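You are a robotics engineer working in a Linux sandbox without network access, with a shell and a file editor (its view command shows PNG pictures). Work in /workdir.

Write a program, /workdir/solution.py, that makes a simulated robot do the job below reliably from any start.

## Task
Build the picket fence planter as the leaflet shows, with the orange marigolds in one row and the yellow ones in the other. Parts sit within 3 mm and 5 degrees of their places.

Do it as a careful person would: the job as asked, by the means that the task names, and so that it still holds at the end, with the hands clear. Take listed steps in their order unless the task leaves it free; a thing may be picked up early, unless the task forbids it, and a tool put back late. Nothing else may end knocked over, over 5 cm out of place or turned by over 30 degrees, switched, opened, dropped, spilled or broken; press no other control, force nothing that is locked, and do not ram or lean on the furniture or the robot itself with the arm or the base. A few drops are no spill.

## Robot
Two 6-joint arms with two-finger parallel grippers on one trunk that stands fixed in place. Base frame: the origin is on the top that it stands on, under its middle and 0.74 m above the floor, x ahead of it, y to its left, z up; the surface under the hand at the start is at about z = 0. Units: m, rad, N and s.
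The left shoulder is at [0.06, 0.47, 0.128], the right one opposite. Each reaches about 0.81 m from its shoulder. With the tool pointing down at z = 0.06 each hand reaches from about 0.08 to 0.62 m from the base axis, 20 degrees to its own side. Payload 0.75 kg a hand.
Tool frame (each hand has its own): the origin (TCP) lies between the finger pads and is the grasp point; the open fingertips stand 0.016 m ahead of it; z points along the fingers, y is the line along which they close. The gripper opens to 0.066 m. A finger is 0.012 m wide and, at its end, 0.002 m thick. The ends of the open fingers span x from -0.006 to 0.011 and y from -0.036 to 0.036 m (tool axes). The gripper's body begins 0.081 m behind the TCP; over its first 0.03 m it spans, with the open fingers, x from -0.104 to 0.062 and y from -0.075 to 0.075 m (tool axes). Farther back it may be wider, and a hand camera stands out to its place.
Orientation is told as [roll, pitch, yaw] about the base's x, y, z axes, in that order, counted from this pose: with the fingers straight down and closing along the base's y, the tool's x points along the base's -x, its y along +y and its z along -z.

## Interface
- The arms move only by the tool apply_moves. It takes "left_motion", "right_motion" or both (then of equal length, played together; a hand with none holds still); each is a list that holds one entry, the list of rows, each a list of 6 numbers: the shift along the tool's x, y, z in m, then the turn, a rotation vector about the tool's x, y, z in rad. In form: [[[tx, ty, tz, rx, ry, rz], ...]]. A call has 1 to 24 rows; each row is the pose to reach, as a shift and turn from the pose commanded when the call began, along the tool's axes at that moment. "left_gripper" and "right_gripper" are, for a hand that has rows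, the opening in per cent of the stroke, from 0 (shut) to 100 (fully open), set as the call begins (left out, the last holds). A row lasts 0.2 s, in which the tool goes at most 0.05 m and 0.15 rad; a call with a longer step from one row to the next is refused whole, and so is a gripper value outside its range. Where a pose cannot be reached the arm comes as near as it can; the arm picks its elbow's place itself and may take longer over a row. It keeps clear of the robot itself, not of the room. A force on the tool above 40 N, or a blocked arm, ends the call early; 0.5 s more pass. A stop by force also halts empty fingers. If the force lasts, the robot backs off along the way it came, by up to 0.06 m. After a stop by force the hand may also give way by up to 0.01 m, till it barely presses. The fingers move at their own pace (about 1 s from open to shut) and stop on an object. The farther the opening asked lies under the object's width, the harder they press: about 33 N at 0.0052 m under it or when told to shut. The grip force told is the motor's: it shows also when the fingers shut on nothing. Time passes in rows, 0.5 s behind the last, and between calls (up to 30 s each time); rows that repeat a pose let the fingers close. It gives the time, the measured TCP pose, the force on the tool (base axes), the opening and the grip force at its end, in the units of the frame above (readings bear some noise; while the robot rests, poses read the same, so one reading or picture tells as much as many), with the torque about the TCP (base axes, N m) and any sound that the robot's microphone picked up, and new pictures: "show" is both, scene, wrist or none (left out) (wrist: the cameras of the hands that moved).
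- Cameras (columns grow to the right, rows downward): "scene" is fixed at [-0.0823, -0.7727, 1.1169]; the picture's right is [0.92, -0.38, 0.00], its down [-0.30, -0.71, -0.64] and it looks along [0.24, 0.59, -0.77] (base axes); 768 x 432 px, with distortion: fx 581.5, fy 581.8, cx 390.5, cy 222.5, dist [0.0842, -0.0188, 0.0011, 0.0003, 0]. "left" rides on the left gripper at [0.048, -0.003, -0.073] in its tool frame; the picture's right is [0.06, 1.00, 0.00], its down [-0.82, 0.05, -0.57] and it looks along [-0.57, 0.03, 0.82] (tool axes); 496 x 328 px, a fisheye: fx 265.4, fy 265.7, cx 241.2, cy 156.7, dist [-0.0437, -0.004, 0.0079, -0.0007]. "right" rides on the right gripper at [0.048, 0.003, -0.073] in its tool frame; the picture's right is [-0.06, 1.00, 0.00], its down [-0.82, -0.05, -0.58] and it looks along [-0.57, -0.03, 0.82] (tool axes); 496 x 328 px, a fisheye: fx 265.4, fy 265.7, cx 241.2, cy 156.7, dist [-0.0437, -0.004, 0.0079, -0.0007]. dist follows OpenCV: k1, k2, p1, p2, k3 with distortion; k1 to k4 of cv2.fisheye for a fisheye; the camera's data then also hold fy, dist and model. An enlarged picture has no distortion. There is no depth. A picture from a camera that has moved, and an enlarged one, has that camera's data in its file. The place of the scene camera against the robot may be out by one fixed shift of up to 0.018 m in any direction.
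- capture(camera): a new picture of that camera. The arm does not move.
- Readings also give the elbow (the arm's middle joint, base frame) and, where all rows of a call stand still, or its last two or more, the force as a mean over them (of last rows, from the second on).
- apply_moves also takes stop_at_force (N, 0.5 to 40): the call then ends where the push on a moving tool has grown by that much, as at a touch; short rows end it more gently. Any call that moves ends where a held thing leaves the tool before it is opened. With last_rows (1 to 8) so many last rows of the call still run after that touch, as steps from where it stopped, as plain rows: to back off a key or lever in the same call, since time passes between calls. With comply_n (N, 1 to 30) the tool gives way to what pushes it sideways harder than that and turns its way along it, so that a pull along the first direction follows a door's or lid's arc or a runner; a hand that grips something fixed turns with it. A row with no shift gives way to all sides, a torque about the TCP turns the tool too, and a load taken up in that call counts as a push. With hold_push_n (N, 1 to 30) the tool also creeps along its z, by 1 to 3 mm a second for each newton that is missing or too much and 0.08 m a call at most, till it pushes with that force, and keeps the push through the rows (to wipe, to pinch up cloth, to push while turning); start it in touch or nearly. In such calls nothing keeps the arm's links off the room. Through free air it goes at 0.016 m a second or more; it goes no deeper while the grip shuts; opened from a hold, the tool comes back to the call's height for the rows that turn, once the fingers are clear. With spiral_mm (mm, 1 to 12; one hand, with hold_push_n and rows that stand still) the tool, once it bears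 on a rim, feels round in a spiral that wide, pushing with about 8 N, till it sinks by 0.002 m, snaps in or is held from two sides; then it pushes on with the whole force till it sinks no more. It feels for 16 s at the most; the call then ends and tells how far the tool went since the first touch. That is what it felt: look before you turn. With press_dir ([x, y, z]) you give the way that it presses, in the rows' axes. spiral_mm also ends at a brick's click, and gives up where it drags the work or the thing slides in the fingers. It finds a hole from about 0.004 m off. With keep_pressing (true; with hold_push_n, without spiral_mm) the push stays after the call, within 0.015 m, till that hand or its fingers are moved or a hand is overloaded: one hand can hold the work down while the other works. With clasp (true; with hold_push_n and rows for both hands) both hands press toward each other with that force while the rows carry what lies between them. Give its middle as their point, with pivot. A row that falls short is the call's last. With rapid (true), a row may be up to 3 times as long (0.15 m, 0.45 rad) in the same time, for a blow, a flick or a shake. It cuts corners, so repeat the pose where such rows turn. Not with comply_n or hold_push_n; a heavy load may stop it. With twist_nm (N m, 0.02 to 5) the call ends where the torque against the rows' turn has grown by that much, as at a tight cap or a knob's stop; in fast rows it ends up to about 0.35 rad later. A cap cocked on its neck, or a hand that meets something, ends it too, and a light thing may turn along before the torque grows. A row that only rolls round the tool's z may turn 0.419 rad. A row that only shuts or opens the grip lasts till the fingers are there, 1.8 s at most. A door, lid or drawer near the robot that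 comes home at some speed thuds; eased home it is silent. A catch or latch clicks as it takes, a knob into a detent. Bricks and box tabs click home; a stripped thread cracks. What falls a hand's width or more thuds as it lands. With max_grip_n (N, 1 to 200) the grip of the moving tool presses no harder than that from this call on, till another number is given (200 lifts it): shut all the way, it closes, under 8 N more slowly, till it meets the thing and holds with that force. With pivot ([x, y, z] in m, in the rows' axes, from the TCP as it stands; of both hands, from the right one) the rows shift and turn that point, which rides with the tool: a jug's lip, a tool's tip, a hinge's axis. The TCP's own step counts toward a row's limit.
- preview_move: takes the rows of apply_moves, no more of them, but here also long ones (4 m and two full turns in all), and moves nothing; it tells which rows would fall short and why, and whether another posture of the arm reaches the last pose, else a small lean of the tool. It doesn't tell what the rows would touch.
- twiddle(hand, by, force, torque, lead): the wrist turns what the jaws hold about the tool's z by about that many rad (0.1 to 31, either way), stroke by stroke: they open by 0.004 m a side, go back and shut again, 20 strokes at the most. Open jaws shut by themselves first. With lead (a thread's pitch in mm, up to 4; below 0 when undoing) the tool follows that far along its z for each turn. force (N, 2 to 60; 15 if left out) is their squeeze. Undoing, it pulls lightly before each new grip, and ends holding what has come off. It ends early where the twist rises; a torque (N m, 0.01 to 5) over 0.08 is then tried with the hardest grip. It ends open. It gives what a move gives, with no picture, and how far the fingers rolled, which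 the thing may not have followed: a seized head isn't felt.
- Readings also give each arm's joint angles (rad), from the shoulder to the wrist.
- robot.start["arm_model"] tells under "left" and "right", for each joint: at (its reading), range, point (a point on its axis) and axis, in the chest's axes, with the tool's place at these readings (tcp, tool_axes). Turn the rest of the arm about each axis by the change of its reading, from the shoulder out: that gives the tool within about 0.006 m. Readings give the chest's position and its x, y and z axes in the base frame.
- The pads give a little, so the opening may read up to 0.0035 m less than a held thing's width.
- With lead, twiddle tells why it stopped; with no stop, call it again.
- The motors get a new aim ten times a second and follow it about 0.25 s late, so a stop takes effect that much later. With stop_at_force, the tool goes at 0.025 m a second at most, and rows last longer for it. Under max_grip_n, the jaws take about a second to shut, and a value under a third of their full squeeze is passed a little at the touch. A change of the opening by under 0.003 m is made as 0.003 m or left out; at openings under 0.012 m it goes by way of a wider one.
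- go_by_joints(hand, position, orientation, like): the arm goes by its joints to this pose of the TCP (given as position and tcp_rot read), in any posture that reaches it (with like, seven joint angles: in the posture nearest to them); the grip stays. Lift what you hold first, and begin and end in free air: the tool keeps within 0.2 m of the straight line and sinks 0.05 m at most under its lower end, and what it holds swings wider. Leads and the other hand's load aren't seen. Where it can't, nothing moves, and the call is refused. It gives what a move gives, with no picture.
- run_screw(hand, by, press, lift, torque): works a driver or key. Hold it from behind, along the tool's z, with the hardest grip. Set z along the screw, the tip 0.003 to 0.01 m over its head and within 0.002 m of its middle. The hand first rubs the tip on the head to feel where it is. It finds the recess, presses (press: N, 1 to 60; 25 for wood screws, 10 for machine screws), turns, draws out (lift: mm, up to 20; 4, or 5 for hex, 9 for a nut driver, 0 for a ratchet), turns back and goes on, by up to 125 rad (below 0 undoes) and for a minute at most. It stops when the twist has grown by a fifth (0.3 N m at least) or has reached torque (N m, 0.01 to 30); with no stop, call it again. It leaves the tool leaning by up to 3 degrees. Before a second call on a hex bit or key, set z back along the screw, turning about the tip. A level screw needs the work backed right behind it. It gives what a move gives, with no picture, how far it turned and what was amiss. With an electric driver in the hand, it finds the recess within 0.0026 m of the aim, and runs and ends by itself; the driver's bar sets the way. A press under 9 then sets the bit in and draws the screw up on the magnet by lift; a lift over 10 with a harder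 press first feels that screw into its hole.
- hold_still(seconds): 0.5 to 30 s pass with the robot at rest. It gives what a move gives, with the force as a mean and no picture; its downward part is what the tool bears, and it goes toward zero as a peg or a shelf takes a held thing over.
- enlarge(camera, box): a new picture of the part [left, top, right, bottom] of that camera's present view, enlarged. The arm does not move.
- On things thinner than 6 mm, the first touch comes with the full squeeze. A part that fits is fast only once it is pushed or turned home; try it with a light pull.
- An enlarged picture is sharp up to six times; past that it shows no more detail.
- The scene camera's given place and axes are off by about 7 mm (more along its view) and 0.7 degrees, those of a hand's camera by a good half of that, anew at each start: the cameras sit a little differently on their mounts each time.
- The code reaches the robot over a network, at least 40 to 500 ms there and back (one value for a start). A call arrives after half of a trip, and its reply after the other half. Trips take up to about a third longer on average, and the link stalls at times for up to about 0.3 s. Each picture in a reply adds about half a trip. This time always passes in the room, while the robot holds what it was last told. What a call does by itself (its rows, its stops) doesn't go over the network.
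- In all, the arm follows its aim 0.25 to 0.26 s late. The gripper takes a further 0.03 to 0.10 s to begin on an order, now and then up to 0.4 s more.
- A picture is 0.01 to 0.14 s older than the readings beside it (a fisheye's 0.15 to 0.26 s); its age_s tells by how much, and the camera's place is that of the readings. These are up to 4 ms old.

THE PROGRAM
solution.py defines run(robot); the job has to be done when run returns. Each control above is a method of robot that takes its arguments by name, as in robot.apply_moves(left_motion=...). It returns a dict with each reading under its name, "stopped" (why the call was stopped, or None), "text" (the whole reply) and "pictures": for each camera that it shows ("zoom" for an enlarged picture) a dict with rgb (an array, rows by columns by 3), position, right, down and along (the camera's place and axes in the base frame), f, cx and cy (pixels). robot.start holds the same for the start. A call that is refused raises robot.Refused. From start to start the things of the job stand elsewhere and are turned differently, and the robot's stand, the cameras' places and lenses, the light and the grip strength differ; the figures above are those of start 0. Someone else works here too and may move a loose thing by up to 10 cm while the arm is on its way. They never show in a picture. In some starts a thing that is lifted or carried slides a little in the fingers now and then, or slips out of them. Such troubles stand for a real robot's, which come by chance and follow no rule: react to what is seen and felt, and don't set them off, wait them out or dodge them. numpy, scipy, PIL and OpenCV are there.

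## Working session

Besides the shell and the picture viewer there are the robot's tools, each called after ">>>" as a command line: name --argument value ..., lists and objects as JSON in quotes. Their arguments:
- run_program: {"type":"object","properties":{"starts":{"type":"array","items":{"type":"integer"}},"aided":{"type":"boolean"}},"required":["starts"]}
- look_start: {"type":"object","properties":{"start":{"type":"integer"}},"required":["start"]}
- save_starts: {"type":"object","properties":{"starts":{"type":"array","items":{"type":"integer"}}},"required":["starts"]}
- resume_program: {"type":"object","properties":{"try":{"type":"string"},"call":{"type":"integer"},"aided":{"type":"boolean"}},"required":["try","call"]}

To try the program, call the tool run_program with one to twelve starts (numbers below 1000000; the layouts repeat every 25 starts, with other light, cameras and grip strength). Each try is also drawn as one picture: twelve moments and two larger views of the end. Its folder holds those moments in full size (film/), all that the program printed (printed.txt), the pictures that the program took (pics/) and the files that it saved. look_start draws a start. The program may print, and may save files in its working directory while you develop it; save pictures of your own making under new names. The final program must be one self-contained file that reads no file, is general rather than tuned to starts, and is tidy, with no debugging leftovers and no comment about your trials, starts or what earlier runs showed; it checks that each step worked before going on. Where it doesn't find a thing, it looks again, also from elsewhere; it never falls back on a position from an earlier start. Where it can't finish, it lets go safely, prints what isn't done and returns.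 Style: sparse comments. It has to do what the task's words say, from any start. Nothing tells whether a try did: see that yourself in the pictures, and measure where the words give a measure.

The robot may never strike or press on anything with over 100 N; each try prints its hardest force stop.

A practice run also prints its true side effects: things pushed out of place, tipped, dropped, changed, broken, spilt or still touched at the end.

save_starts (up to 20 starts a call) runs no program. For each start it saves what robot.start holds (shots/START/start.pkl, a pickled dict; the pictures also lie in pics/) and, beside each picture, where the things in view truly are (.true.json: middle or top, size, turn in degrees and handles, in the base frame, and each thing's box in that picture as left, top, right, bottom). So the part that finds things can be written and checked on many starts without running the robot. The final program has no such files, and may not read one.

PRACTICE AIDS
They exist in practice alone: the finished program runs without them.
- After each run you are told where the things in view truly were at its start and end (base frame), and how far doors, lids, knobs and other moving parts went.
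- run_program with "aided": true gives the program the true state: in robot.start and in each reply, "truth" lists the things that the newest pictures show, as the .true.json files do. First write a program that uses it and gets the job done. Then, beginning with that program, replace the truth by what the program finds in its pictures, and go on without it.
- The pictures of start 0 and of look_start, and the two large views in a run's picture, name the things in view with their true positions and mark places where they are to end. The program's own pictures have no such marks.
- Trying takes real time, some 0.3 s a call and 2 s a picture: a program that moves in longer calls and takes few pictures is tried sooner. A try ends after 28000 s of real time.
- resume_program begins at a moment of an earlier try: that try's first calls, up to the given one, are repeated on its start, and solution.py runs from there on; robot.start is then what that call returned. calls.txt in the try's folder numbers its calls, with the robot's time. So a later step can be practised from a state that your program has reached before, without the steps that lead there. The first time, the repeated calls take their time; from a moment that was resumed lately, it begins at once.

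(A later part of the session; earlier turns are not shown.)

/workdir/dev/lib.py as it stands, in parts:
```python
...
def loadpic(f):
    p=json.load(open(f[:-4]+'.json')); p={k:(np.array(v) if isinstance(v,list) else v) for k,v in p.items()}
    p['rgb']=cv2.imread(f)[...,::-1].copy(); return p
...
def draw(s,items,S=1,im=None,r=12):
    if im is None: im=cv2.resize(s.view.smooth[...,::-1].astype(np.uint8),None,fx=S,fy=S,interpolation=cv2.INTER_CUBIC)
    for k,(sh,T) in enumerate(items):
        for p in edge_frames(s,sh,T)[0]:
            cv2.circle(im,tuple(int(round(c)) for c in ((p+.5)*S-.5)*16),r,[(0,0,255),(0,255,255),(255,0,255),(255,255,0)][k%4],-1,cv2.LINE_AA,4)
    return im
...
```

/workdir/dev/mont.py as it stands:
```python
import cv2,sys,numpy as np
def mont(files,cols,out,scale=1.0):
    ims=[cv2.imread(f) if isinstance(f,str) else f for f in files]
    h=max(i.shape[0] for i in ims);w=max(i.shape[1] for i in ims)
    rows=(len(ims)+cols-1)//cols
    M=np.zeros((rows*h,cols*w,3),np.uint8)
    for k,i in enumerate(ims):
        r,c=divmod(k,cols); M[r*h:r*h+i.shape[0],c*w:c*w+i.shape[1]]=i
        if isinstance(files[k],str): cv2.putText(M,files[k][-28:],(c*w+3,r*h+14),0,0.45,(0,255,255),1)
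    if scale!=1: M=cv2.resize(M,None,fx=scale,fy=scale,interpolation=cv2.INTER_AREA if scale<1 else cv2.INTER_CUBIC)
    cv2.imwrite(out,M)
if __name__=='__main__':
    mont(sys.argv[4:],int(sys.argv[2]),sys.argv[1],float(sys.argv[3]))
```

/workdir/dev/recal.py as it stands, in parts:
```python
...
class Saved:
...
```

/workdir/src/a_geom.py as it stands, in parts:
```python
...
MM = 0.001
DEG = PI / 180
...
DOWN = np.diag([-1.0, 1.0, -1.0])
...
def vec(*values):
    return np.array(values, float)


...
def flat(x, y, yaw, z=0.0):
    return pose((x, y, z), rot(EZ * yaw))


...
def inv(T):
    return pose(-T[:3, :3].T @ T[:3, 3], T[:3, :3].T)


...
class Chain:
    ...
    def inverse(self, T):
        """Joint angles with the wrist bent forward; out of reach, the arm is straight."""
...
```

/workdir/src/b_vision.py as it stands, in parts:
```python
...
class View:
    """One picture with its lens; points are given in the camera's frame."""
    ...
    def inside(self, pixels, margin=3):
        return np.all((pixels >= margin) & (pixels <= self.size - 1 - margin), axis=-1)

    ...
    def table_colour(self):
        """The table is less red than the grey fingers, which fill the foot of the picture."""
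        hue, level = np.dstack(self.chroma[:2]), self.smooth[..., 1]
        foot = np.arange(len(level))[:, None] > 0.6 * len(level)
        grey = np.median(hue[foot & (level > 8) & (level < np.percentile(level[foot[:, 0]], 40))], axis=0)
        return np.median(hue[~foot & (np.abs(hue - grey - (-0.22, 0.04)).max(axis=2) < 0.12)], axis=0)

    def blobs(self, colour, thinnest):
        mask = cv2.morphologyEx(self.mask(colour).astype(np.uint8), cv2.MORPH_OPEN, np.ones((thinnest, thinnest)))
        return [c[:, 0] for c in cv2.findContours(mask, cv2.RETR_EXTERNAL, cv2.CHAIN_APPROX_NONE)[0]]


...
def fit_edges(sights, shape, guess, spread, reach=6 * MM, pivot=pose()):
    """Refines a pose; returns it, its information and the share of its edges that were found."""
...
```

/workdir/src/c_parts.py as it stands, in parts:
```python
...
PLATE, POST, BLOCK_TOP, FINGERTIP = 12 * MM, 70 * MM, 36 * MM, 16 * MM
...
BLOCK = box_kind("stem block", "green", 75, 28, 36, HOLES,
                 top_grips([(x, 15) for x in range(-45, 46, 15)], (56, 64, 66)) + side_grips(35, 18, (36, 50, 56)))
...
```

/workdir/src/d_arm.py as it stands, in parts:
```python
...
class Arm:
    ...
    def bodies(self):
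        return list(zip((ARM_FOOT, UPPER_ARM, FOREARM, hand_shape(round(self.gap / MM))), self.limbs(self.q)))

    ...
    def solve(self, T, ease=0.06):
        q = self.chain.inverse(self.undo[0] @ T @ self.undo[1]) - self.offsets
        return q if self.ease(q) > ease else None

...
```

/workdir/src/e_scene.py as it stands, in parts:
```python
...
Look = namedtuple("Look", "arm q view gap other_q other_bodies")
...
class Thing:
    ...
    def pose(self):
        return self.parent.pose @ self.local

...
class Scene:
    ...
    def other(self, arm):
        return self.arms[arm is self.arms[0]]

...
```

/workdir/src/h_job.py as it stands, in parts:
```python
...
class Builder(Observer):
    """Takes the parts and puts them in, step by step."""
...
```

View /workdir/runs/051_start215/pics/000_scene.png

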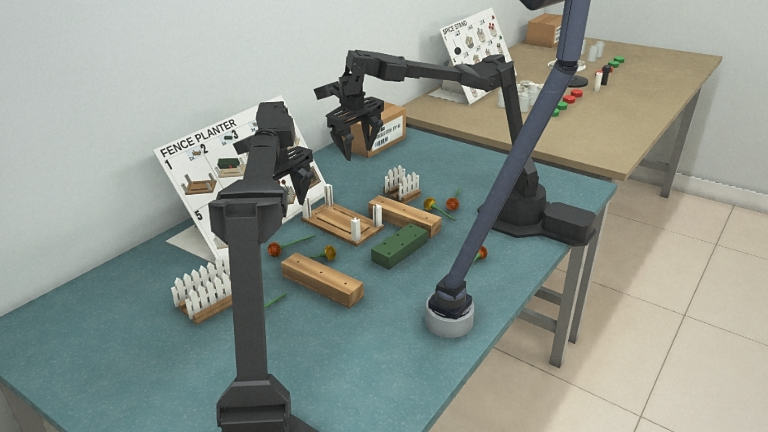

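```bash
cd /workdir && grep -n "class View" -A150 src/*.py | cut -d- -f3- | cut -c1-170; sed -n 60,146p src/e_scene.py; sed -n 88,146p src/h_job.py
```

```text
src/b_vision.py:113:class View:
    """One picture with its lens; points are given in the camera's frame."""

    def __init__(self, picture, cast=(0, 0)):
        rgb = picture["rgb"]
        self.size = vec(rgb.shape[1], rgb.shape[0])
        self.f = picture["f"]
        self.scale = vec(self.f, picture.get("fy", self.f))
        self.centre = vec(picture["cx"], picture["cy"]) - PIXEL_ORIGIN
        self.fisheye = picture.get("model") == "fisheye"
        self.dist = picture["dist"] if self.fisheye else np.zeros(4)
        axes = np.column_stack([picture["right"], picture["down"], picture["along"]])
        self.told = pose(picture["position"], rot(rotvec(axes)))
        self.smooth = cv2.GaussianBlur(rgb.astype(np.float32), (0, 0), 0.8)
        self.cast, self.masks = cast, {}

    def bend(self, a):
        k, s = self.dist, a * a
        return 1 + s * (k[0] + s * (k[1] + s * (k[2] + s * k[3])))

    def project(self, P):
        off = norm(P[..., :2], axis=-1, keepdims=True) + 1e-12
        depth = np.maximum(P[..., 2:], 1e-4)
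        a = np.arctan2(off, depth) if self.fisheye else off / depth
        return P[..., :2] / off * a * self.bend(a) * self.scale + self.centre

    def rays(self, pixels):
        u = (np.asarray(pixels, float) - self.centre) / self.scale
        a = off = norm(u, axis=-1, keepdims=True) + 1e-12
        for _ in range(5):
            a = off / self.bend(a)
        if not self.fisheye:
            a = np.arctan(a)
        return np.concatenate([u / off * np.sin(a), np.cos(a)], axis=-1)

    def inside(self, pixels, margin=3):
        return np.all((pixels >= margin) & (pixels <= self.size - 1 - margin), axis=-1)

    @cached_property
    def chroma(self):
        """Red and blue against green, and the brightness, all counted from the table's."""
        red, green, blue = cv2.split(np.log(self.smooth + 3))
        red, blue, light = red - green - self.cast[0], blue - green - self.cast[1], self.smooth.max(axis=2)
        table = (np.abs(red) < 0.06) & (np.abs(blue) < 0.06)
        return red, blue, light / (np.median(light[table]) if table.mean() > 0.03 else 100)

    def mask(self, colour):
        if colour not in self.masks:
            self.masks[colour] = COLOURS[colour](*self.chroma).astype(np.float32)
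        return self.masks[colour]

    def table_colour(self):
        """The table is less red than the grey fingers, which fill the foot of the picture."""
        hue, level = np.dstack(self.chroma[:2]), self.smooth[..., 1]
        foot = np.arange(len(level))[:, None] > 0.6 * len(level)
        grey = np.median(hue[foot & (level > 8) & (level < np.percentile(level[foot[:, 0]], 40))], axis=0)
        return np.median(hue[~foot & (np.abs(hue - grey - (-0.22, 0.04)).max(axis=2) < 0.12)], axis=0)

    def blobs(self, colour, thinnest):
        mask = cv2.morphologyEx(self.mask(colour).astype(np.uint8), cv2.MORPH_OPEN, np.ones((thinnest, thinnest)))
        return [c[:, 0] for c in cv2.findContours(mask, cv2.RETR_EXTERNAL, cv2.CHAIN_APPROX_NONE)[0]]


def sample(image, pixels):
    """Values at an (n, m, 2) array of pixel places."""
    return cv2.remap(image, pixels.astype(np.float32), None, cv2.INTER_LINEAR, borderMode=cv2.BORDER_REPLICATE)


def in_sight(sight, points):
    """Which points lie in the picture with no blocker, given as (shape, pose, margin), in front."""
    seen = sight.view.inside(sight.view.project(place(inv(sight.camera), points)), 4)
    for shape, at, grow in sight.blockers:
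        if seen.any():
            back = inv(at)
            seen[seen] = ~shape.hides(place(back, sight.camera[:3, 3]), place(back, points[seen]), grow)
    return seen


def edge_frames(sight, shape, T):
    """For each edge point in sight: its pixel, its normal and how it moves with the pose."""
    view, local = sight.view, inv(sight.camera) @ T
    points, along, rough = shape.outline(inv(local)[:3, 3])
    P, D = place(local, points), along @ local[:3, :3].T
    keep = in_sight(sight, place(T, points)) & (norm(cross(unit(P), D), axis=1) > 0.25)
    points, P, D = points[keep], P[keep], D[keep]
    across = unit(cross(P, D))
    pixels = view.project(P)
    normal = unit(view.project(P + 1e-5 * D) - pixels)[:, ::-1] * (1, -1)
    gain = np.sum((view.project(P + 1e-5 * across) - pixels) * normal, axis=1) / 1e-5
    across = across @ local[:3, :3]
    return pixels, normal, rough[keep], gain[:, None] * np.hstack([across, cross(points, across)])


def edge_peaks(shape, view, pixels, normal, rough, reach):
    """Offsets and strengths of the contrast peaks across each edge point."""
    steps = np.arange(-reach - 2, reach + 3)
    line = pixels[:, None] + steps[None, :, None] * normal[:, None]
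    side = (normal[:, ::-1] * (1, -1))[:, None]
    profile = sum(sample(view.smooth, line + k * side) for k in (-1.5, 0, 1.5)) / 3
    level = profile[:, 2:-2].mean(axis=2) + 40
    slope = norm(profile[:, 2:] - profile[:, :-2], axis=2)
    a, b, c = slope[:, :-2], slope[:, 1:-1], slope[:, 2:]
    slant = norm(sample(view.smooth, line + side) - sample(view.smooth, line - side), axis=2)[:, 2:-2]
    offset = steps[2:-2] + np.clip(0.5 * (a - c) / np.minimum(a - 2 * b + c, -1e-6), -0.5, 0.5)
    strength = np.clip(((b - slant) / level - 0.02) / 0.08, 0, 1) * ((b >= a) & (b > c))
    return offset, strength * shape.likeness(view, line[:, 2:-2], normal[:, None], rough[:, None])


def measure_edges(sights, shape, T, reach):
    frames = [(s.view, *edge_frames(s, shape, T)) for s in sights]
    frames = [f for f in frames if len(f[1])]
    if sum(len(f[1]) for f in frames) < 12:
        return None
    rough, J = np.concatenate([f[3] for f in frames]), np.vstack([f[4] for f in frames])
    gain = norm(J[:, :3], axis=1)
    peaks = [edge_peaks(shape, *f[:4], int(np.clip(np.percentile(gain, 90) * reach, 4, 90))) for f in frames]
    return J, gain, rough, np.vstack([p[0] for p in peaks]), np.vstack([p[1] for p in peaks])


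def search_edges(sights, shape, T, spread, reach):
    """A coarse match among random poses around T."""
    measured = measure_edges(sights, shape, T, reach)
    if measured is None:
        return T
    J, gain, _, _, strength = (m[::1 + len(measured[0]) // 400] for m in measured)
    middle, rows = strength.shape[1] // 2 + 1, np.arange(len(J))[:, None]
    tries = rng.normal(size=(3000, 6)) @ spread.T * rng.uniform(0.2, 1.3, (3000, 1))
    for width in np.geomspace(max(reach / 7, 0.5 * MM), 0.5 * MM, 6):
        size = max(1.0, width * np.median(gain))
        tent = -np.abs(np.arange(-int(2 * size), int(2 * size) + 1))[None] / (2 * size + 1)
        near = np.pad(ndimage.grey_dilation(strength, structure=tent), ((0, 0), (1, 1)))
        score = near[rows, np.clip(np.rint(J @ tries.T).astype(int) + middle, 0, 2 * middle)].sum(axis=0)
        best = tries[np.argsort(-score)[:40]]
        metric = J.T @ J / (len(J) * size ** 2) + 9 * np.linalg.inv(spread @ spread.T)
        steps = rng.normal(size=(1200, 6)) @ np.linalg.cholesky(np.linalg.inv(metric)).T
        tries = np.vstack([best, np.repeat(best, 30, axis=0) + 0.6 * steps])
    return T @ twist(best[0])


def fit_edges(sights, shape, guess, spread, reach=6 * MM, pivot=pose()):
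    """Refines a pose; returns it, its information and the share of its edges that were found."""
    spread = adjoint(pivot) * np.repeat(spread, 6 // len(spread))
    stiff = np.linalg.inv(spread @ spread.T)
    T = search_edges(sights, shape, guess, spread, reach) if reach else guess
    for coarse in (1.2 * MM, 0.7 * MM):
        measured = measure_edges(sights, shape, T, 3 * MM)
        if measured is None:
            return Fit(guess, np.zeros((6, 6)), 0.0, 0)
        J, gain, rough, offset, strength = measured
        drift, x, rows = untwist(inv(guess) @ T), np.zeros(6), np.arange(len(J))
        for fine in np.geomspace(coarse, coarse / 2, 5):
    return flat(T[0, 3], T[1, 3], yaw_of(T))


def stalk_pose(shape, heart, axis):
    return pose(heart - shape.heart * axis, frame(axis, vec(1e-4, 0, -1)))


class Scene:
    """The things on the table and the calibration of both arms, from the hands' pictures."""

    def __init__(self, robot):
        self.robot = robot
        self.arms = [Arm(self.call, robot.start, name) for name in ("left", "right")]
        self.base, self.block, self.leaflet, self.carton = map(Thing, (BASE, BLOCK, LEAFLET, CARTON))
        self.stands = [Thing(STAND), Thing(STAND)]
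        self.holders = [Thing(LONG_HOLDER), Thing(SHORT_HOLDER)]
        self.panels = [Thing(kind, holder, pose(vec(0, y, 8) * MM))
                       for kind, holder in zip((LONG, SHORT), self.holders) for y in (28, -28)]
        self.flowers = [Thing(kind) for kind in (ORANGE, YELLOW) for _ in range(3)]
        self.things = [self.block, self.leaflet, self.base, *self.holders, *self.stands, self.carton,
                       *self.panels, *self.flowers]
        self.parts = [self.block, *self.panels, *self.flowers]
        self.marks = []

    def call(self, control, **arguments):
        try:
            reply = getattr(self.robot, control)(**arguments)
        except self.robot.Refused as refusal:
            raise Trouble(f"{control} was refused: {refusal}") from refusal
        if "left_position" in reply:
            for arm in self.arms:
                arm.read(reply)
        return reply

    def other(self, arm):
        return self.arms[arm is self.arms[0]]

    def look(self, arm, points=None):
        view, other = arm.picture(points), self.other(arm)
        return Look(arm, arm.chain.inverse(view.told @ inv(arm.told_mount)), view, arm.gap, other.q, other.bodies())

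    def blockers(self, skip):
        return [(t.kind.hull, t.pose, 0.8 * MM) for t in self.things if t.known and t not in skip]

    def white_things(self):
        return [(POSTS if t is self.base else t.kind.hull, t.pose, 3 * MM) for t in (self.base, self.leaflet, *self.panels) if t.known]

    def sight(self, look, skip, camera=None):
        camera = look.arm.tool(look.q) @ look.arm.eye if camera is None else camera
        robot = [(fingers_shape(round(look.gap / MM)), camera @ inv(look.arm.eye)), *look.other_bodies]
        return Sight(look.view, camera, [(*body, 1.5 * MM) for body in robot] + self.blockers(skip))

    def mark(self, look, thing, fit):
        """Takes a thing at rest as a landmark."""
        seen = inv(look.arm.tool(look.q) @ look.arm.eye) @ fit.pose
        A = adjoint(inv(seen))
        jitter = A @ np.diag(np.repeat([0.2 * MM, 0.0006], 3) ** 2) @ A.T + np.diag(np.repeat([0.1 * MM, 0.001], 3) ** 2)
        self.marks.append(Mark(look.arm, look.q, thing.parent, seen, fit.info @ np.linalg.inv(np.eye(6) + jitter @ fit.info)))

    def adjust(self, rounds=1):
        """Fits the arms' errors and the landmarks' places to all the marks; returns how well each agrees."""
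        spots = list(dict.fromkeys(mark.spot for mark in self.marks))
        stiff = np.diag(np.r_[Arm.SPREAD, Arm.SPREAD, np.ones(3 * len(spots))] ** -2)
        weights = np.array([mark.weight for mark in self.marks])
        for _ in range(rounds):
            J, miss = np.zeros((len(self.marks), 6, len(stiff))), np.zeros((len(self.marks), 6))
            for k, (arm, q, spot, seen, _) in enumerate(self.marks):
                flange = arm.chain.forward(q + arm.offsets)
                back = inv(flange @ arm.mount @ seen)
                first, place_at = 18 * self.arms.index(arm), 36 + 3 * spots.index(spot)
                J[k, :, first:first + 18] = np.hstack([
                    adjoint(back @ pose(arm.chain.shoulder)),
                    adjoint(back @ pose(flange[:3, 3])) @ arm.chain.jacobian(q + arm.offsets), adjoint(inv(seen))])
                J[k, [0, 1, 5], place_at + np.arange(3)] = -1
                miss[k] = untwist(back @ inv(arm.stand) @ spot.pose)
            errors = np.r_[self.arms[0].errors, self.arms[1].errors, np.zeros(3 * len(spots))]
            trust = np.ones(len(J))
            for power in (0.5, 0.5, 0.5, 0.5, 1, 1, 1, 1):
                weighted = ((weights * trust[:, None, None]) @ J).reshape(-1, len(stiff)).T
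                step = np.linalg.solve(weighted @ J.reshape(-1, len(stiff)) + stiff, weighted @ miss.ravel() - stiff @ errors)
                left = miss - J @ step
                trust = (1 + np.einsum("ki,kij,kj->k", left, weights, left) / 20) ** -power
            for arm, new in zip(self.arms, (errors + step)[:36].reshape(2, 18)):
                arm.calibrate(new)
            for spot, move in zip(spots, step[36:].reshape(-1, 3)):
                spot.pose = spot.pose @ flat(*move)
        return trust
        if slack == 1 and thing.strayed(fit.pose) > 1.2 * MM:
            thing.put(level(fit.pose))
        scene.mark(look, thing, fit)
        scene.adjust()
        return inv(fit.pose) @ sight.camera

    def calibrate(self):
        scene, looks = self.scene, []
        for arm in scene.arms:
            arm.calibrate(np.zeros(18))
        for arm in scene.arms:
            self.park(arm)
        stray, scene.marks = scene.leaflet.known, []
        scene.block.forget()
        for arm in scene.arms:
            self.find_fingers(arm)
        for arm in scene.arms:
            for look in self.overview(arm, stray):
                scene.spot_block(look)
                looks.append(look)
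        self.take_stock(looks)
        if not (scene.block.known and scene.base.known and scene.marks):
            raise Trouble("the base or the stem block is not found")
        for arm, holder in zip(scene.arms, scene.holders):
            for thing, count, slack in ((scene.block, 3, 3), (scene.base, 3, 2), (holder, 2, 2)):
                earlier = []
                for _ in range(count * thing.known):
                    earlier.append(self.view(arm, [thing.points(25 * MM)], [thing], earlier))
                    if not (thing is scene.block and scene.spot_block(earlier[-1])):
                        self.landmark(earlier[-1], thing, slack)
            self.park(arm)
        agreed = [(mark.arm, mark.spot) for mark, trust in zip(scene.marks, scene.adjust()) if trust > 0.2]
        if not all((arm, thing.parent) in agreed for arm in scene.arms for thing in (scene.block, scene.base)):
            raise Trouble("the two cameras do not agree on where the base and the stem block are")
        self.take_stock(looks)
        self.calibrated = True

    def find(self, thing, survey):
        scene = self.scene
        if thing not in scene.panels:
            survey.find(thing)
        if thing in scene.parts and not thing.known and thing.last is not None:
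            Survey(scene, survey.looks, scene.white_things()).find_fallen(thing)

    def take_stock(self, looks):
        scene = self.scene
        survey = Survey(scene, looks)
        loose = [t for t in scene.things if not isinstance(t.parent, (Thing, Arm))]
        for thing in loose:
            thing.forget()
        for thing in loose:
            if thing not in scene.flowers:
                self.find(thing, survey)
            if not thing.known and thing not in scene.parts and thing.last is not None:
                thing.put(thing.last)
        for kind in (ORANGE, YELLOW):
            survey.find_flowers(kind, 0.15)

    def search(self):
```

```bash
cd /workdir && cat dev/st.py | head -60; cat dev/lib.py | head -80; grep -n "cast" src/*.py | cut -c1-190
```

```text
from lib import *
from lay import truth
from sv1 import Fake
def restore(d,name='state.pkl',R=None):
    sc=Scene(R or Fake(d));S=pickle.load(open(d+'/'+name,'rb'))
    for a,(e,eye) in zip(sc.arms,S['arms']): a.eye=eye;a.calibrate(e)
    for t,T in zip(sc.things,S['things']):
        if T is not None: t.put(T,t.parent if isinstance(t.parent,Thing) and t.parent.known else None)
        else: t.parent=None
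    for a,(q,gap,load,grip) in zip(sc.arms,S.get('q',[])):
        a.q,a.gap=q,gap
        if load is not None: a.load=sc.things[load];a.grip=Grip(*grip);a.load.put(a.load.pose,a)
    return sc
def check(sc,T):
    o=[];P=[];Q=[]
    for t in sc.things:
        key={'base':'planter base','long panel':'long fence panel','short panel':'short fence panel','carton':'stock carton'}.get(t.kind.name,t.kind.name)
        c=(t.kind.hull.low+t.kind.hull.high)/2
        C=[u for u in T if u['name']==key or ('mari' in key and 'mari' in u['name'] and abs(u['size'][2]-2*c[2])<.01)]
        if not t.known: print(key,'NONE',end='; ');continue
        if C: p=place(t.pose,c);P.append(p);Q.append(min((u['centre'] for u in C),key=lambda u:norm(p-u)));o.append(key[:2])
    P,Q=np.array(P),np.array(Q)
    f=least_squares(lambda x:(place(flat(*x),P)-Q).ravel(),np.zeros(3),loss='soft_l1',f_scale=.001)
    return ' '.join('%s%.0f'%(k,e*1000) for k,e in zip(o,norm(f.fun.reshape(-1,3),axis=1)))
if __name__=='__main__':
    for d in sorted(glob.glob('/workdir/runs/%s_start*'%sys.argv[1])):
        s=int(d.split('start')[1]);print(s,end=' ')
        if os.path.exists(d+'/state.pkl'): print(check(restore(d),truth(s%25)))
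        else: print('no state')
import os; os.environ["OPENBLAS_NUM_THREADS"]="1"
import sys,json,pickle,glob,os,time
sys.path.insert(0,'/workdir/dev')
for _f in sorted(glob.glob('/workdir/src/*.py')): exec(compile(open(_f).read(),_f,'exec'))
from mont import mont
from scipy.optimize import least_squares
np.set_printoptions(precision=4,suppress=True,linewidth=200)
def loadpic(f):
    p=json.load(open(f[:-4]+'.json')); p={k:(np.array(v) if isinstance(v,list) else v) for k,v in p.items()}
    p['rgb']=cv2.imread(f)[...,::-1].copy(); return p
def loadlog(d):
    out=[];f=open(d+'/log.pkl','rb')
    while True:
        try: out.append(pickle.load(f))
        except EOFError: return out
def rd(r,h): return pose(r[h+'_position'],Rotation.from_euler('xyz',r[h+'_tcp_rot']).as_matrix()@DOWN)
def draw(s,items,S=1,im=None,r=12):
    if im is None: im=cv2.resize(s.view.smooth[...,::-1].astype(np.uint8),None,fx=S,fy=S,interpolation=cv2.INTER_CUBIC)
    for k,(sh,T) in enumerate(items):
        for p in edge_frames(s,sh,T)[0]:
            cv2.circle(im,tuple(int(round(c)) for c in ((p+.5)*S-.5)*16),r,[(0,0,255),(0,255,255),(255,0,255),(255,255,0)][k%4],-1,cv2.LINE_AA,4)
    return im
def picfiles(d):
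    """call number -> picture file"""
    calls=[int(l.split()[0]) for l in open(d+'/calls.txt') if l.split()[-1] in('enlarge','capture')]
    F=[f for f in sorted(glob.glob(d+'/pics/*.png'),key=lambda f:int(os.path.basename(f).split('_')[0])) if not os.path.basename(f).startswith('000_')]
    return dict(zip(calls,F))
src/b_vision.py:116:    def __init__(self, picture, cast=(0, 0)):
src/b_vision.py:127:        self.cast, self.masks = cast, {}
src/b_vision.py:155:        red, blue, light = red - green - self.cast[0], blue - green - self.cast[1], self.smooth.max(axis=2)
src/d_arm.py:27:        self.cast, self.lens = view.table_colour(), view
src/d_arm.py:177:            return View(self.call("enlarge", camera=self.name, box=box)["pictures"]["zoom"], self.cast)
src/d_arm.py:178:        return View(self.call("capture", camera=self.name)["pictures"][self.name], self.cast)
src/f_motion.py:26:        berth = np.broadcast_to(berth, len(points))
```

```bash
cd /workdir && sed -n 1,112p src/b_vision.py | grep -n "COLOURS" -A14 | head -40; cd dev; cat > d215.py <<'E'
from recal import *
n=215;d='/workdir/runs/051_start%d'%n;b=Builder(Saved(n));sc=b.scene
print([a.cast for a in sc.arms],[View(loadpic(d+'/pics/000_%s.png'%h)).table_colour() for h in('left','right')])
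F=[f for f in sorted(glob.glob(d+'/pics/*.png'),key=lambda f:int(os.path.basename(f).split('_')[0])) if '/000_' not in f][:44]
ims=[]
for f in F:
    if 'zoom' in f: continue
    a=sc.arms['right' in f];v=View(loadpic(f),a.cast);im=v.smooth[...,::-1].astype(np.uint8).copy()
    cv2.drawContours(im,[c[:,None] for c in v.blobs('green',1+2*int(v.f/70))],-1,(0,0,255),1);cv2.putText(im,os.path.basename(f),(5,20),0,.6,(255,255,255));ims.append(im)
mont(ims[:20],5,'/tmp/a.png',.75);mont(ims[20:],5,'/tmp/b.png',.75)
E
python d215.py
```

```text
103:COLOURS = {
104-    "table": lambda red, blue, light: (abs(red) < 0.09) & (abs(blue) < 0.08),
105-    "green": lambda red, blue, light: (red < 0.0) & (blue < -0.15) & (light > 0.2),
106-    "wood": lambda red, blue, light: (abs(red - 0.46) < 0.14) & (abs(blue + 0.36) < 0.21) & (light > 0.35),
107-    "white": lambda red, blue, light: (abs(red - 0.22) < 0.09) & (abs(blue + 0.04) < 0.1) & (light > 0.7),
108-    "yellow": lambda red, blue, light: (abs(red - 0.42) < 0.2) & (blue < -0.7) & (light > 0.25),
109-    "orange": lambda red, blue, light: (red > 0.66) & (blue < -0.3) & (light > 0.25),
110-}
111-
112-
[array([-0.2075, -0.0185], dtype=float32), array([-0.2299, -0.0282], dtype=float32)] [array([-0.2075, -0.0185], dtype=float32), array([-0.2299, -0.0282], dtype=float32)]
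```

View /tmp/a.png

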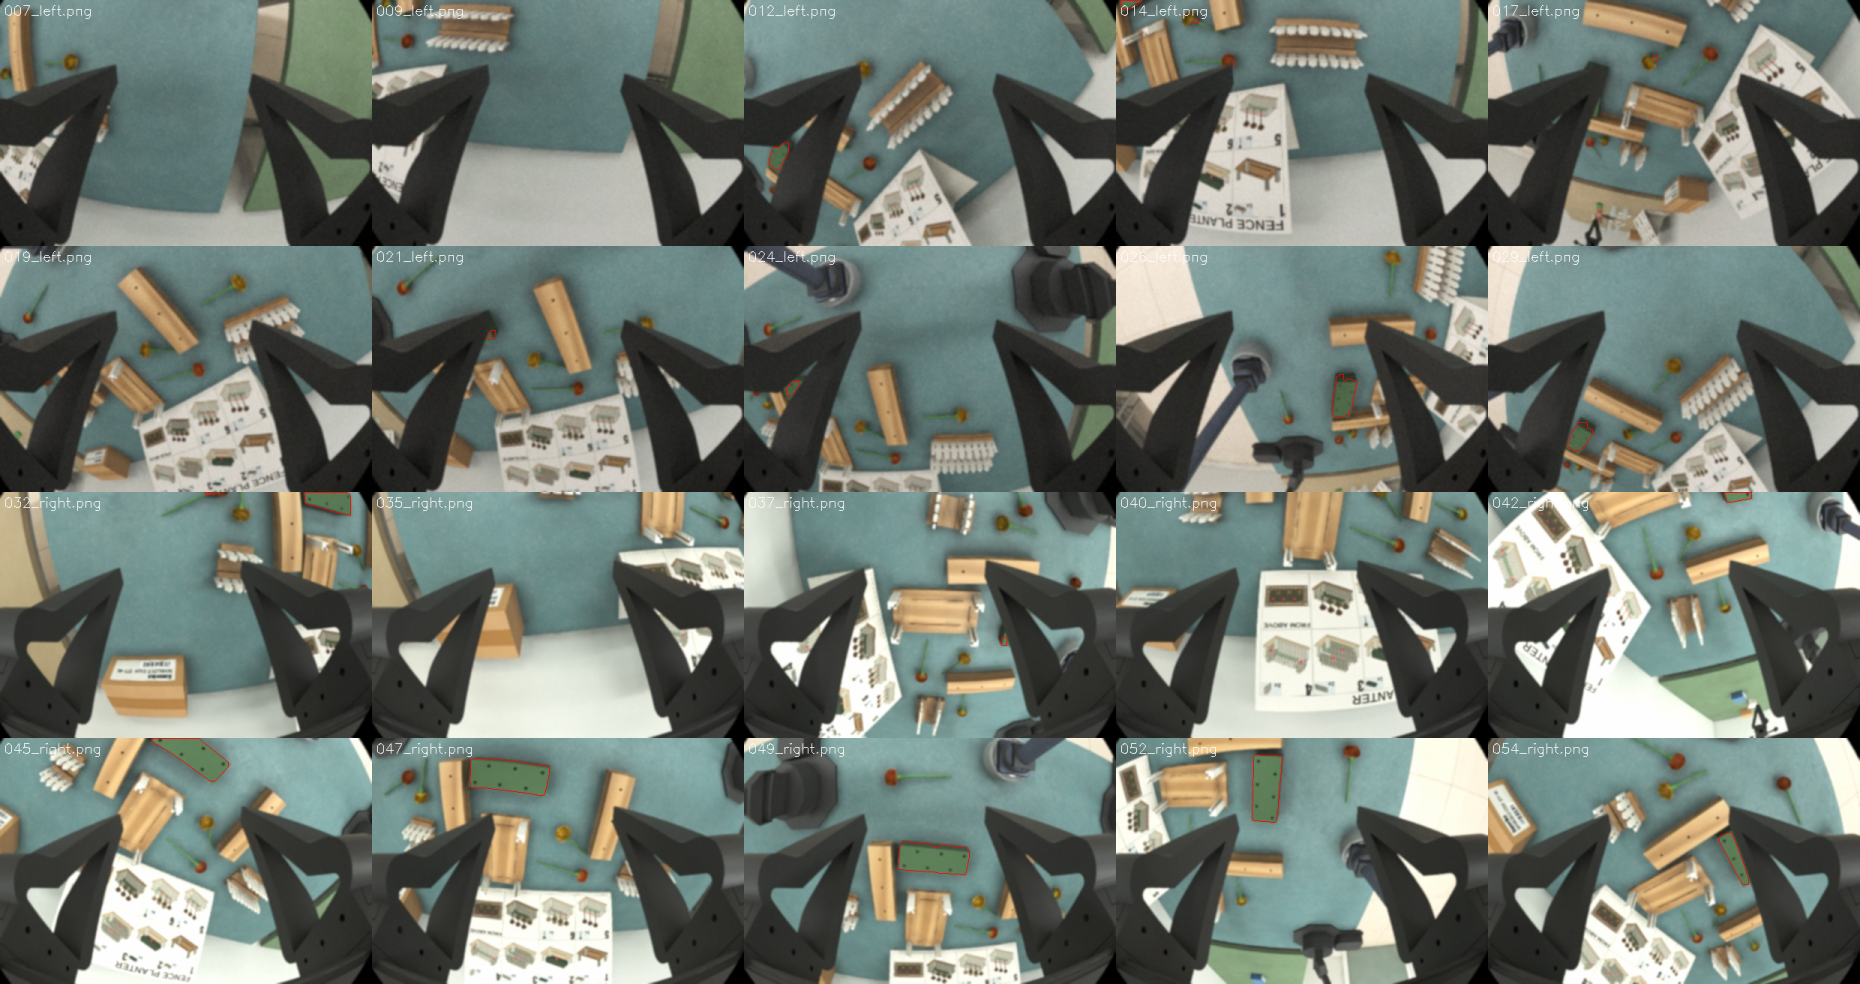

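```bash
cd /workdir && grep -n "^BLOCK\|^BLOCK_TOP" -A3 src/*.py | cut -c1-220; grep -n "def likeness" -A22 src/*.py | cut -d- -f3- | head -80; cd dev; cat > d215.py <<'E'
from recal import *
n=int(sys.argv[2]);d='/workdir/runs/%s_start%d'%(sys.argv[1],n);b=Builder(Saved(n));sc=b.scene
F=[f for f in sorted(glob.glob(d+'/pics/*.png'),key=lambda f:int(os.path.basename(f).split('_')[0])) if '/000_' not in f][:44]
ims=[]
for a in sc.arms: a.q=a.solve(pose((.3,a.side*.47,.28),DOWN))
for f in F:
    if 'zoom' in f: continue
    a=sc.arms['right' in f];v=View(loadpic(f),a.cast);o=sc.other(a)
    look=Look(a,a.chain.inverse(v.told@inv(a.told_mount)),v,.066,o.q,o.bodies())
    sight=sc.sight(look,sc.things);eye=sight.camera[:3,3]
    for blob in v.blobs('green',1+2*int(v.f/70)):
        rays = v.rays(blob) @ sight.camera[:3, :3].T
        if rays[:, 2].max() > -0.35 or not v.inside(blob).all(): continue
        outline = eye + rays * (BLOCK_TOP / 2 - eye[2]) / rays[:, 2:]
        (x, y), sides, angle = cv2.minAreaRect((outline[:, :2] / MM).astype(np.float32))
        if max(sides)<100: continue
        guess = flat(x * MM, y * MM, (angle + 90 * (sides[1] > sides[0])) * DEG);R=[]
        for k in range(6):
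            fit = fit_edges([sight], BLOCK.shape, guess, vec(6 * MM, 6 * MM, 12 * MM, 0.06, 0.06, 0.08), 20 * MM)
            fit=fit_edges([sight], BLOCK.shape, fit.pose, (8 * MM, 0.05));R.append(fit)
        print(os.path.basename(f),np.round(sides),[(round(float(r.share),2),r.count) for r in R])
        im=draw(sight,[(BLOCK.shape,R[0].pose)],4);c=(blob.mean(0)*4).astype(int);im=cv2.getRectSubPix(im,(560,460),(float(c[0]),float(c[1])));ims.append(im)
mont(ims,4,'/tmp/a.png',.8)
E
python d215.py 051 215
```

```text
src/c_parts.py:181:BLOCK = box_kind("stem block", "green", 75, 28, 36, HOLES,
src/c_parts.py-182-                 top_grips([(x, 15) for x in range(-45, 46, 15)], (56, 64, 66)) + side_grips(35, 18, (36, 50, 56)))
src/c_parts.py-183-STAND = box_kind("flower stand", "wood", 100, 25, 40)
src/c_parts.py-184-CARTON = box_kind("carton", "wood", 100, 70, 110)
src/b_vision.py:67:    def likeness(self, view, line, inward, rough):
        return 1.0

    def distance(self, points):
        """A lower bound on the distance to the shape, negative inside."""
        return (self.planes[..., :3] @ points.T + self.planes[..., 3:]).max(axis=1).min(axis=0)

    def hides(self, eye, points, grow):
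        at_eye = (self.planes[..., :3] @ eye + self.planes[..., 3] - grow)[..., None].astype(np.float32)
        rate = self.planes[..., :3].astype(np.float32) @ (points - eye).T.astype(np.float32) + 1e-12
        meet = -at_eye / rate
        enter = np.where(rate < 0, meet, 0).max(axis=1)
        leave = np.where(rate > 0, meet, 1).min(axis=1)
        return np.any(np.maximum(enter, 0) < np.minimum(leave, 1), axis=0)


def slab(x, y, z):
    """Corners of a box or rectangle; a lone x or y is a half width."""
    spans = [(-v, v) if np.isscalar(v) else v for v in (x, y)]
    return np.array(list(itertools.product(*spans, np.atleast_1d(z))), float)


def stack(*layers):

src/c_parts.py:52:    def likeness(self, view, line, inward, rough):
        """How well the colours on both sides of an edge suit the flower."""
        petals = view.mask(self.colour)
        head = sample(petals, line + 2 * inward) * (1 - 0.85 * sample(petals, line - 4 * inward))
        return np.where(rough > 0.5 * MM, head, 0.4 + 0.6 * sample(view.mask("green"), line + 2 * inward))


class Fingertips(Shape):
    """The edges of the fingertips that the hand's own camera sees against the table."""
    LINES = [((-5, 0, 16), (5, 0, 16)), ((-5, 0, 16), (-19.5, 4.1, -24)), ((5, 2, 16), (10.9, 15.4, -14))]

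    def __init__(self, gap):
        ends = np.vstack(mirrored([np.array(self.LINES) * MM + (gap / 2 - 0.1 * MM) * EY], x=(1,)))
        self.points = np.vstack([np.linspace(a, b, 16)[1:-1] for a, b in ends])
        self.along = np.repeat(unit(ends[:, 1] - ends[:, 0]), 14, axis=0)

    def outline(self, eye):
        return self.points, self.along, np.zeros(len(self.points))


def finger_solids(gap_mm):
    middle = ((-24, 15.5), (5, 25), -35)
    finger = [stack((5, (0, 2), 16), middle), stack(middle, ((-31, 25), (6, 28), -48), ((-24, 19), (6, 28), -78))]
012_left.png [160.  56.] [(0.0, 0), (0.0, 0), (0.0, 0), (0.0, 0), (0.0, 0), (0.0, 0)]
026_left.png [175.  64.] [(0.71, 264), (0.71, 264), (0.71, 264), (0.71, 264), (0.71, 264), (0.71, 264)]
029_left.png [172.  58.] [(0.57, 93), (0.57, 93), (0.57, 93), (0.57, 93), (0.57, 93), (0.58, 93)]
047_right.png [ 63. 155.] [(0.92, 232), (0.92, 232), (0.92, 232), (0.92, 232), (0.92, 232), (0.92, 232)]
049_right.png [ 67. 155.] [(0.92, 241), (0.92, 241), (0.92, 241), (0.92, 241), (0.92, 241), (0.92, 241)]
052_right.png [ 59. 151.] [(0.82, 255), (0.82, 255), (0.82, 255), (0.82, 255), (0.82, 255), (0.82, 255)]
054_right.png [154.  33.] [(0.82, 154), (0.83, 110), (0.82, 154), (0.82, 154), (0.82, 154), (0.82, 154)]
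072_left.png [153.  59.] [(0.52, 186), (0.52, 187), (0.46, 170), (0.52, 187), (0.52, 187), (0.46, 171)]
075_left.png [163.  61.] [(0.67, 264), (0.67, 264), (0.54, 264), (0.67, 264), (0.67, 264), (0.66, 264)]
077_left.png [140.  65.] [(0.71, 202), (0.71, 202), (0.71, 202), (0.71, 202), (0.71, 202), (0.71, 202)]
082_left.png [164.  65.] [(0.76, 237), (0.76, 237), (0.76, 237), (0.76, 237), (0.76, 237), (0.76, 237)]
088_right.png [171.  65.] [(0.64, 264), (0.64, 264), (0.64, 264), (0.64, 264), (0.63, 264), (0.64, 264)]
093_right.png [157.  73.] [(0.84, 264), (0.84, 264), (0.84, 264), (0.83, 264), (0.84, 264), (0.84, 264)]
107_right.png [ 61. 153.] [(0.88, 255), (0.88, 255), (0.88, 255), (0.88, 255), (0.88, 255), (0.88, 255)]
109_right.png [158.  58.] [(0.69, 194), (0.69, 193), (0.69, 193), (0.69, 193), (0.69, 193), (0.69, 194)]
```

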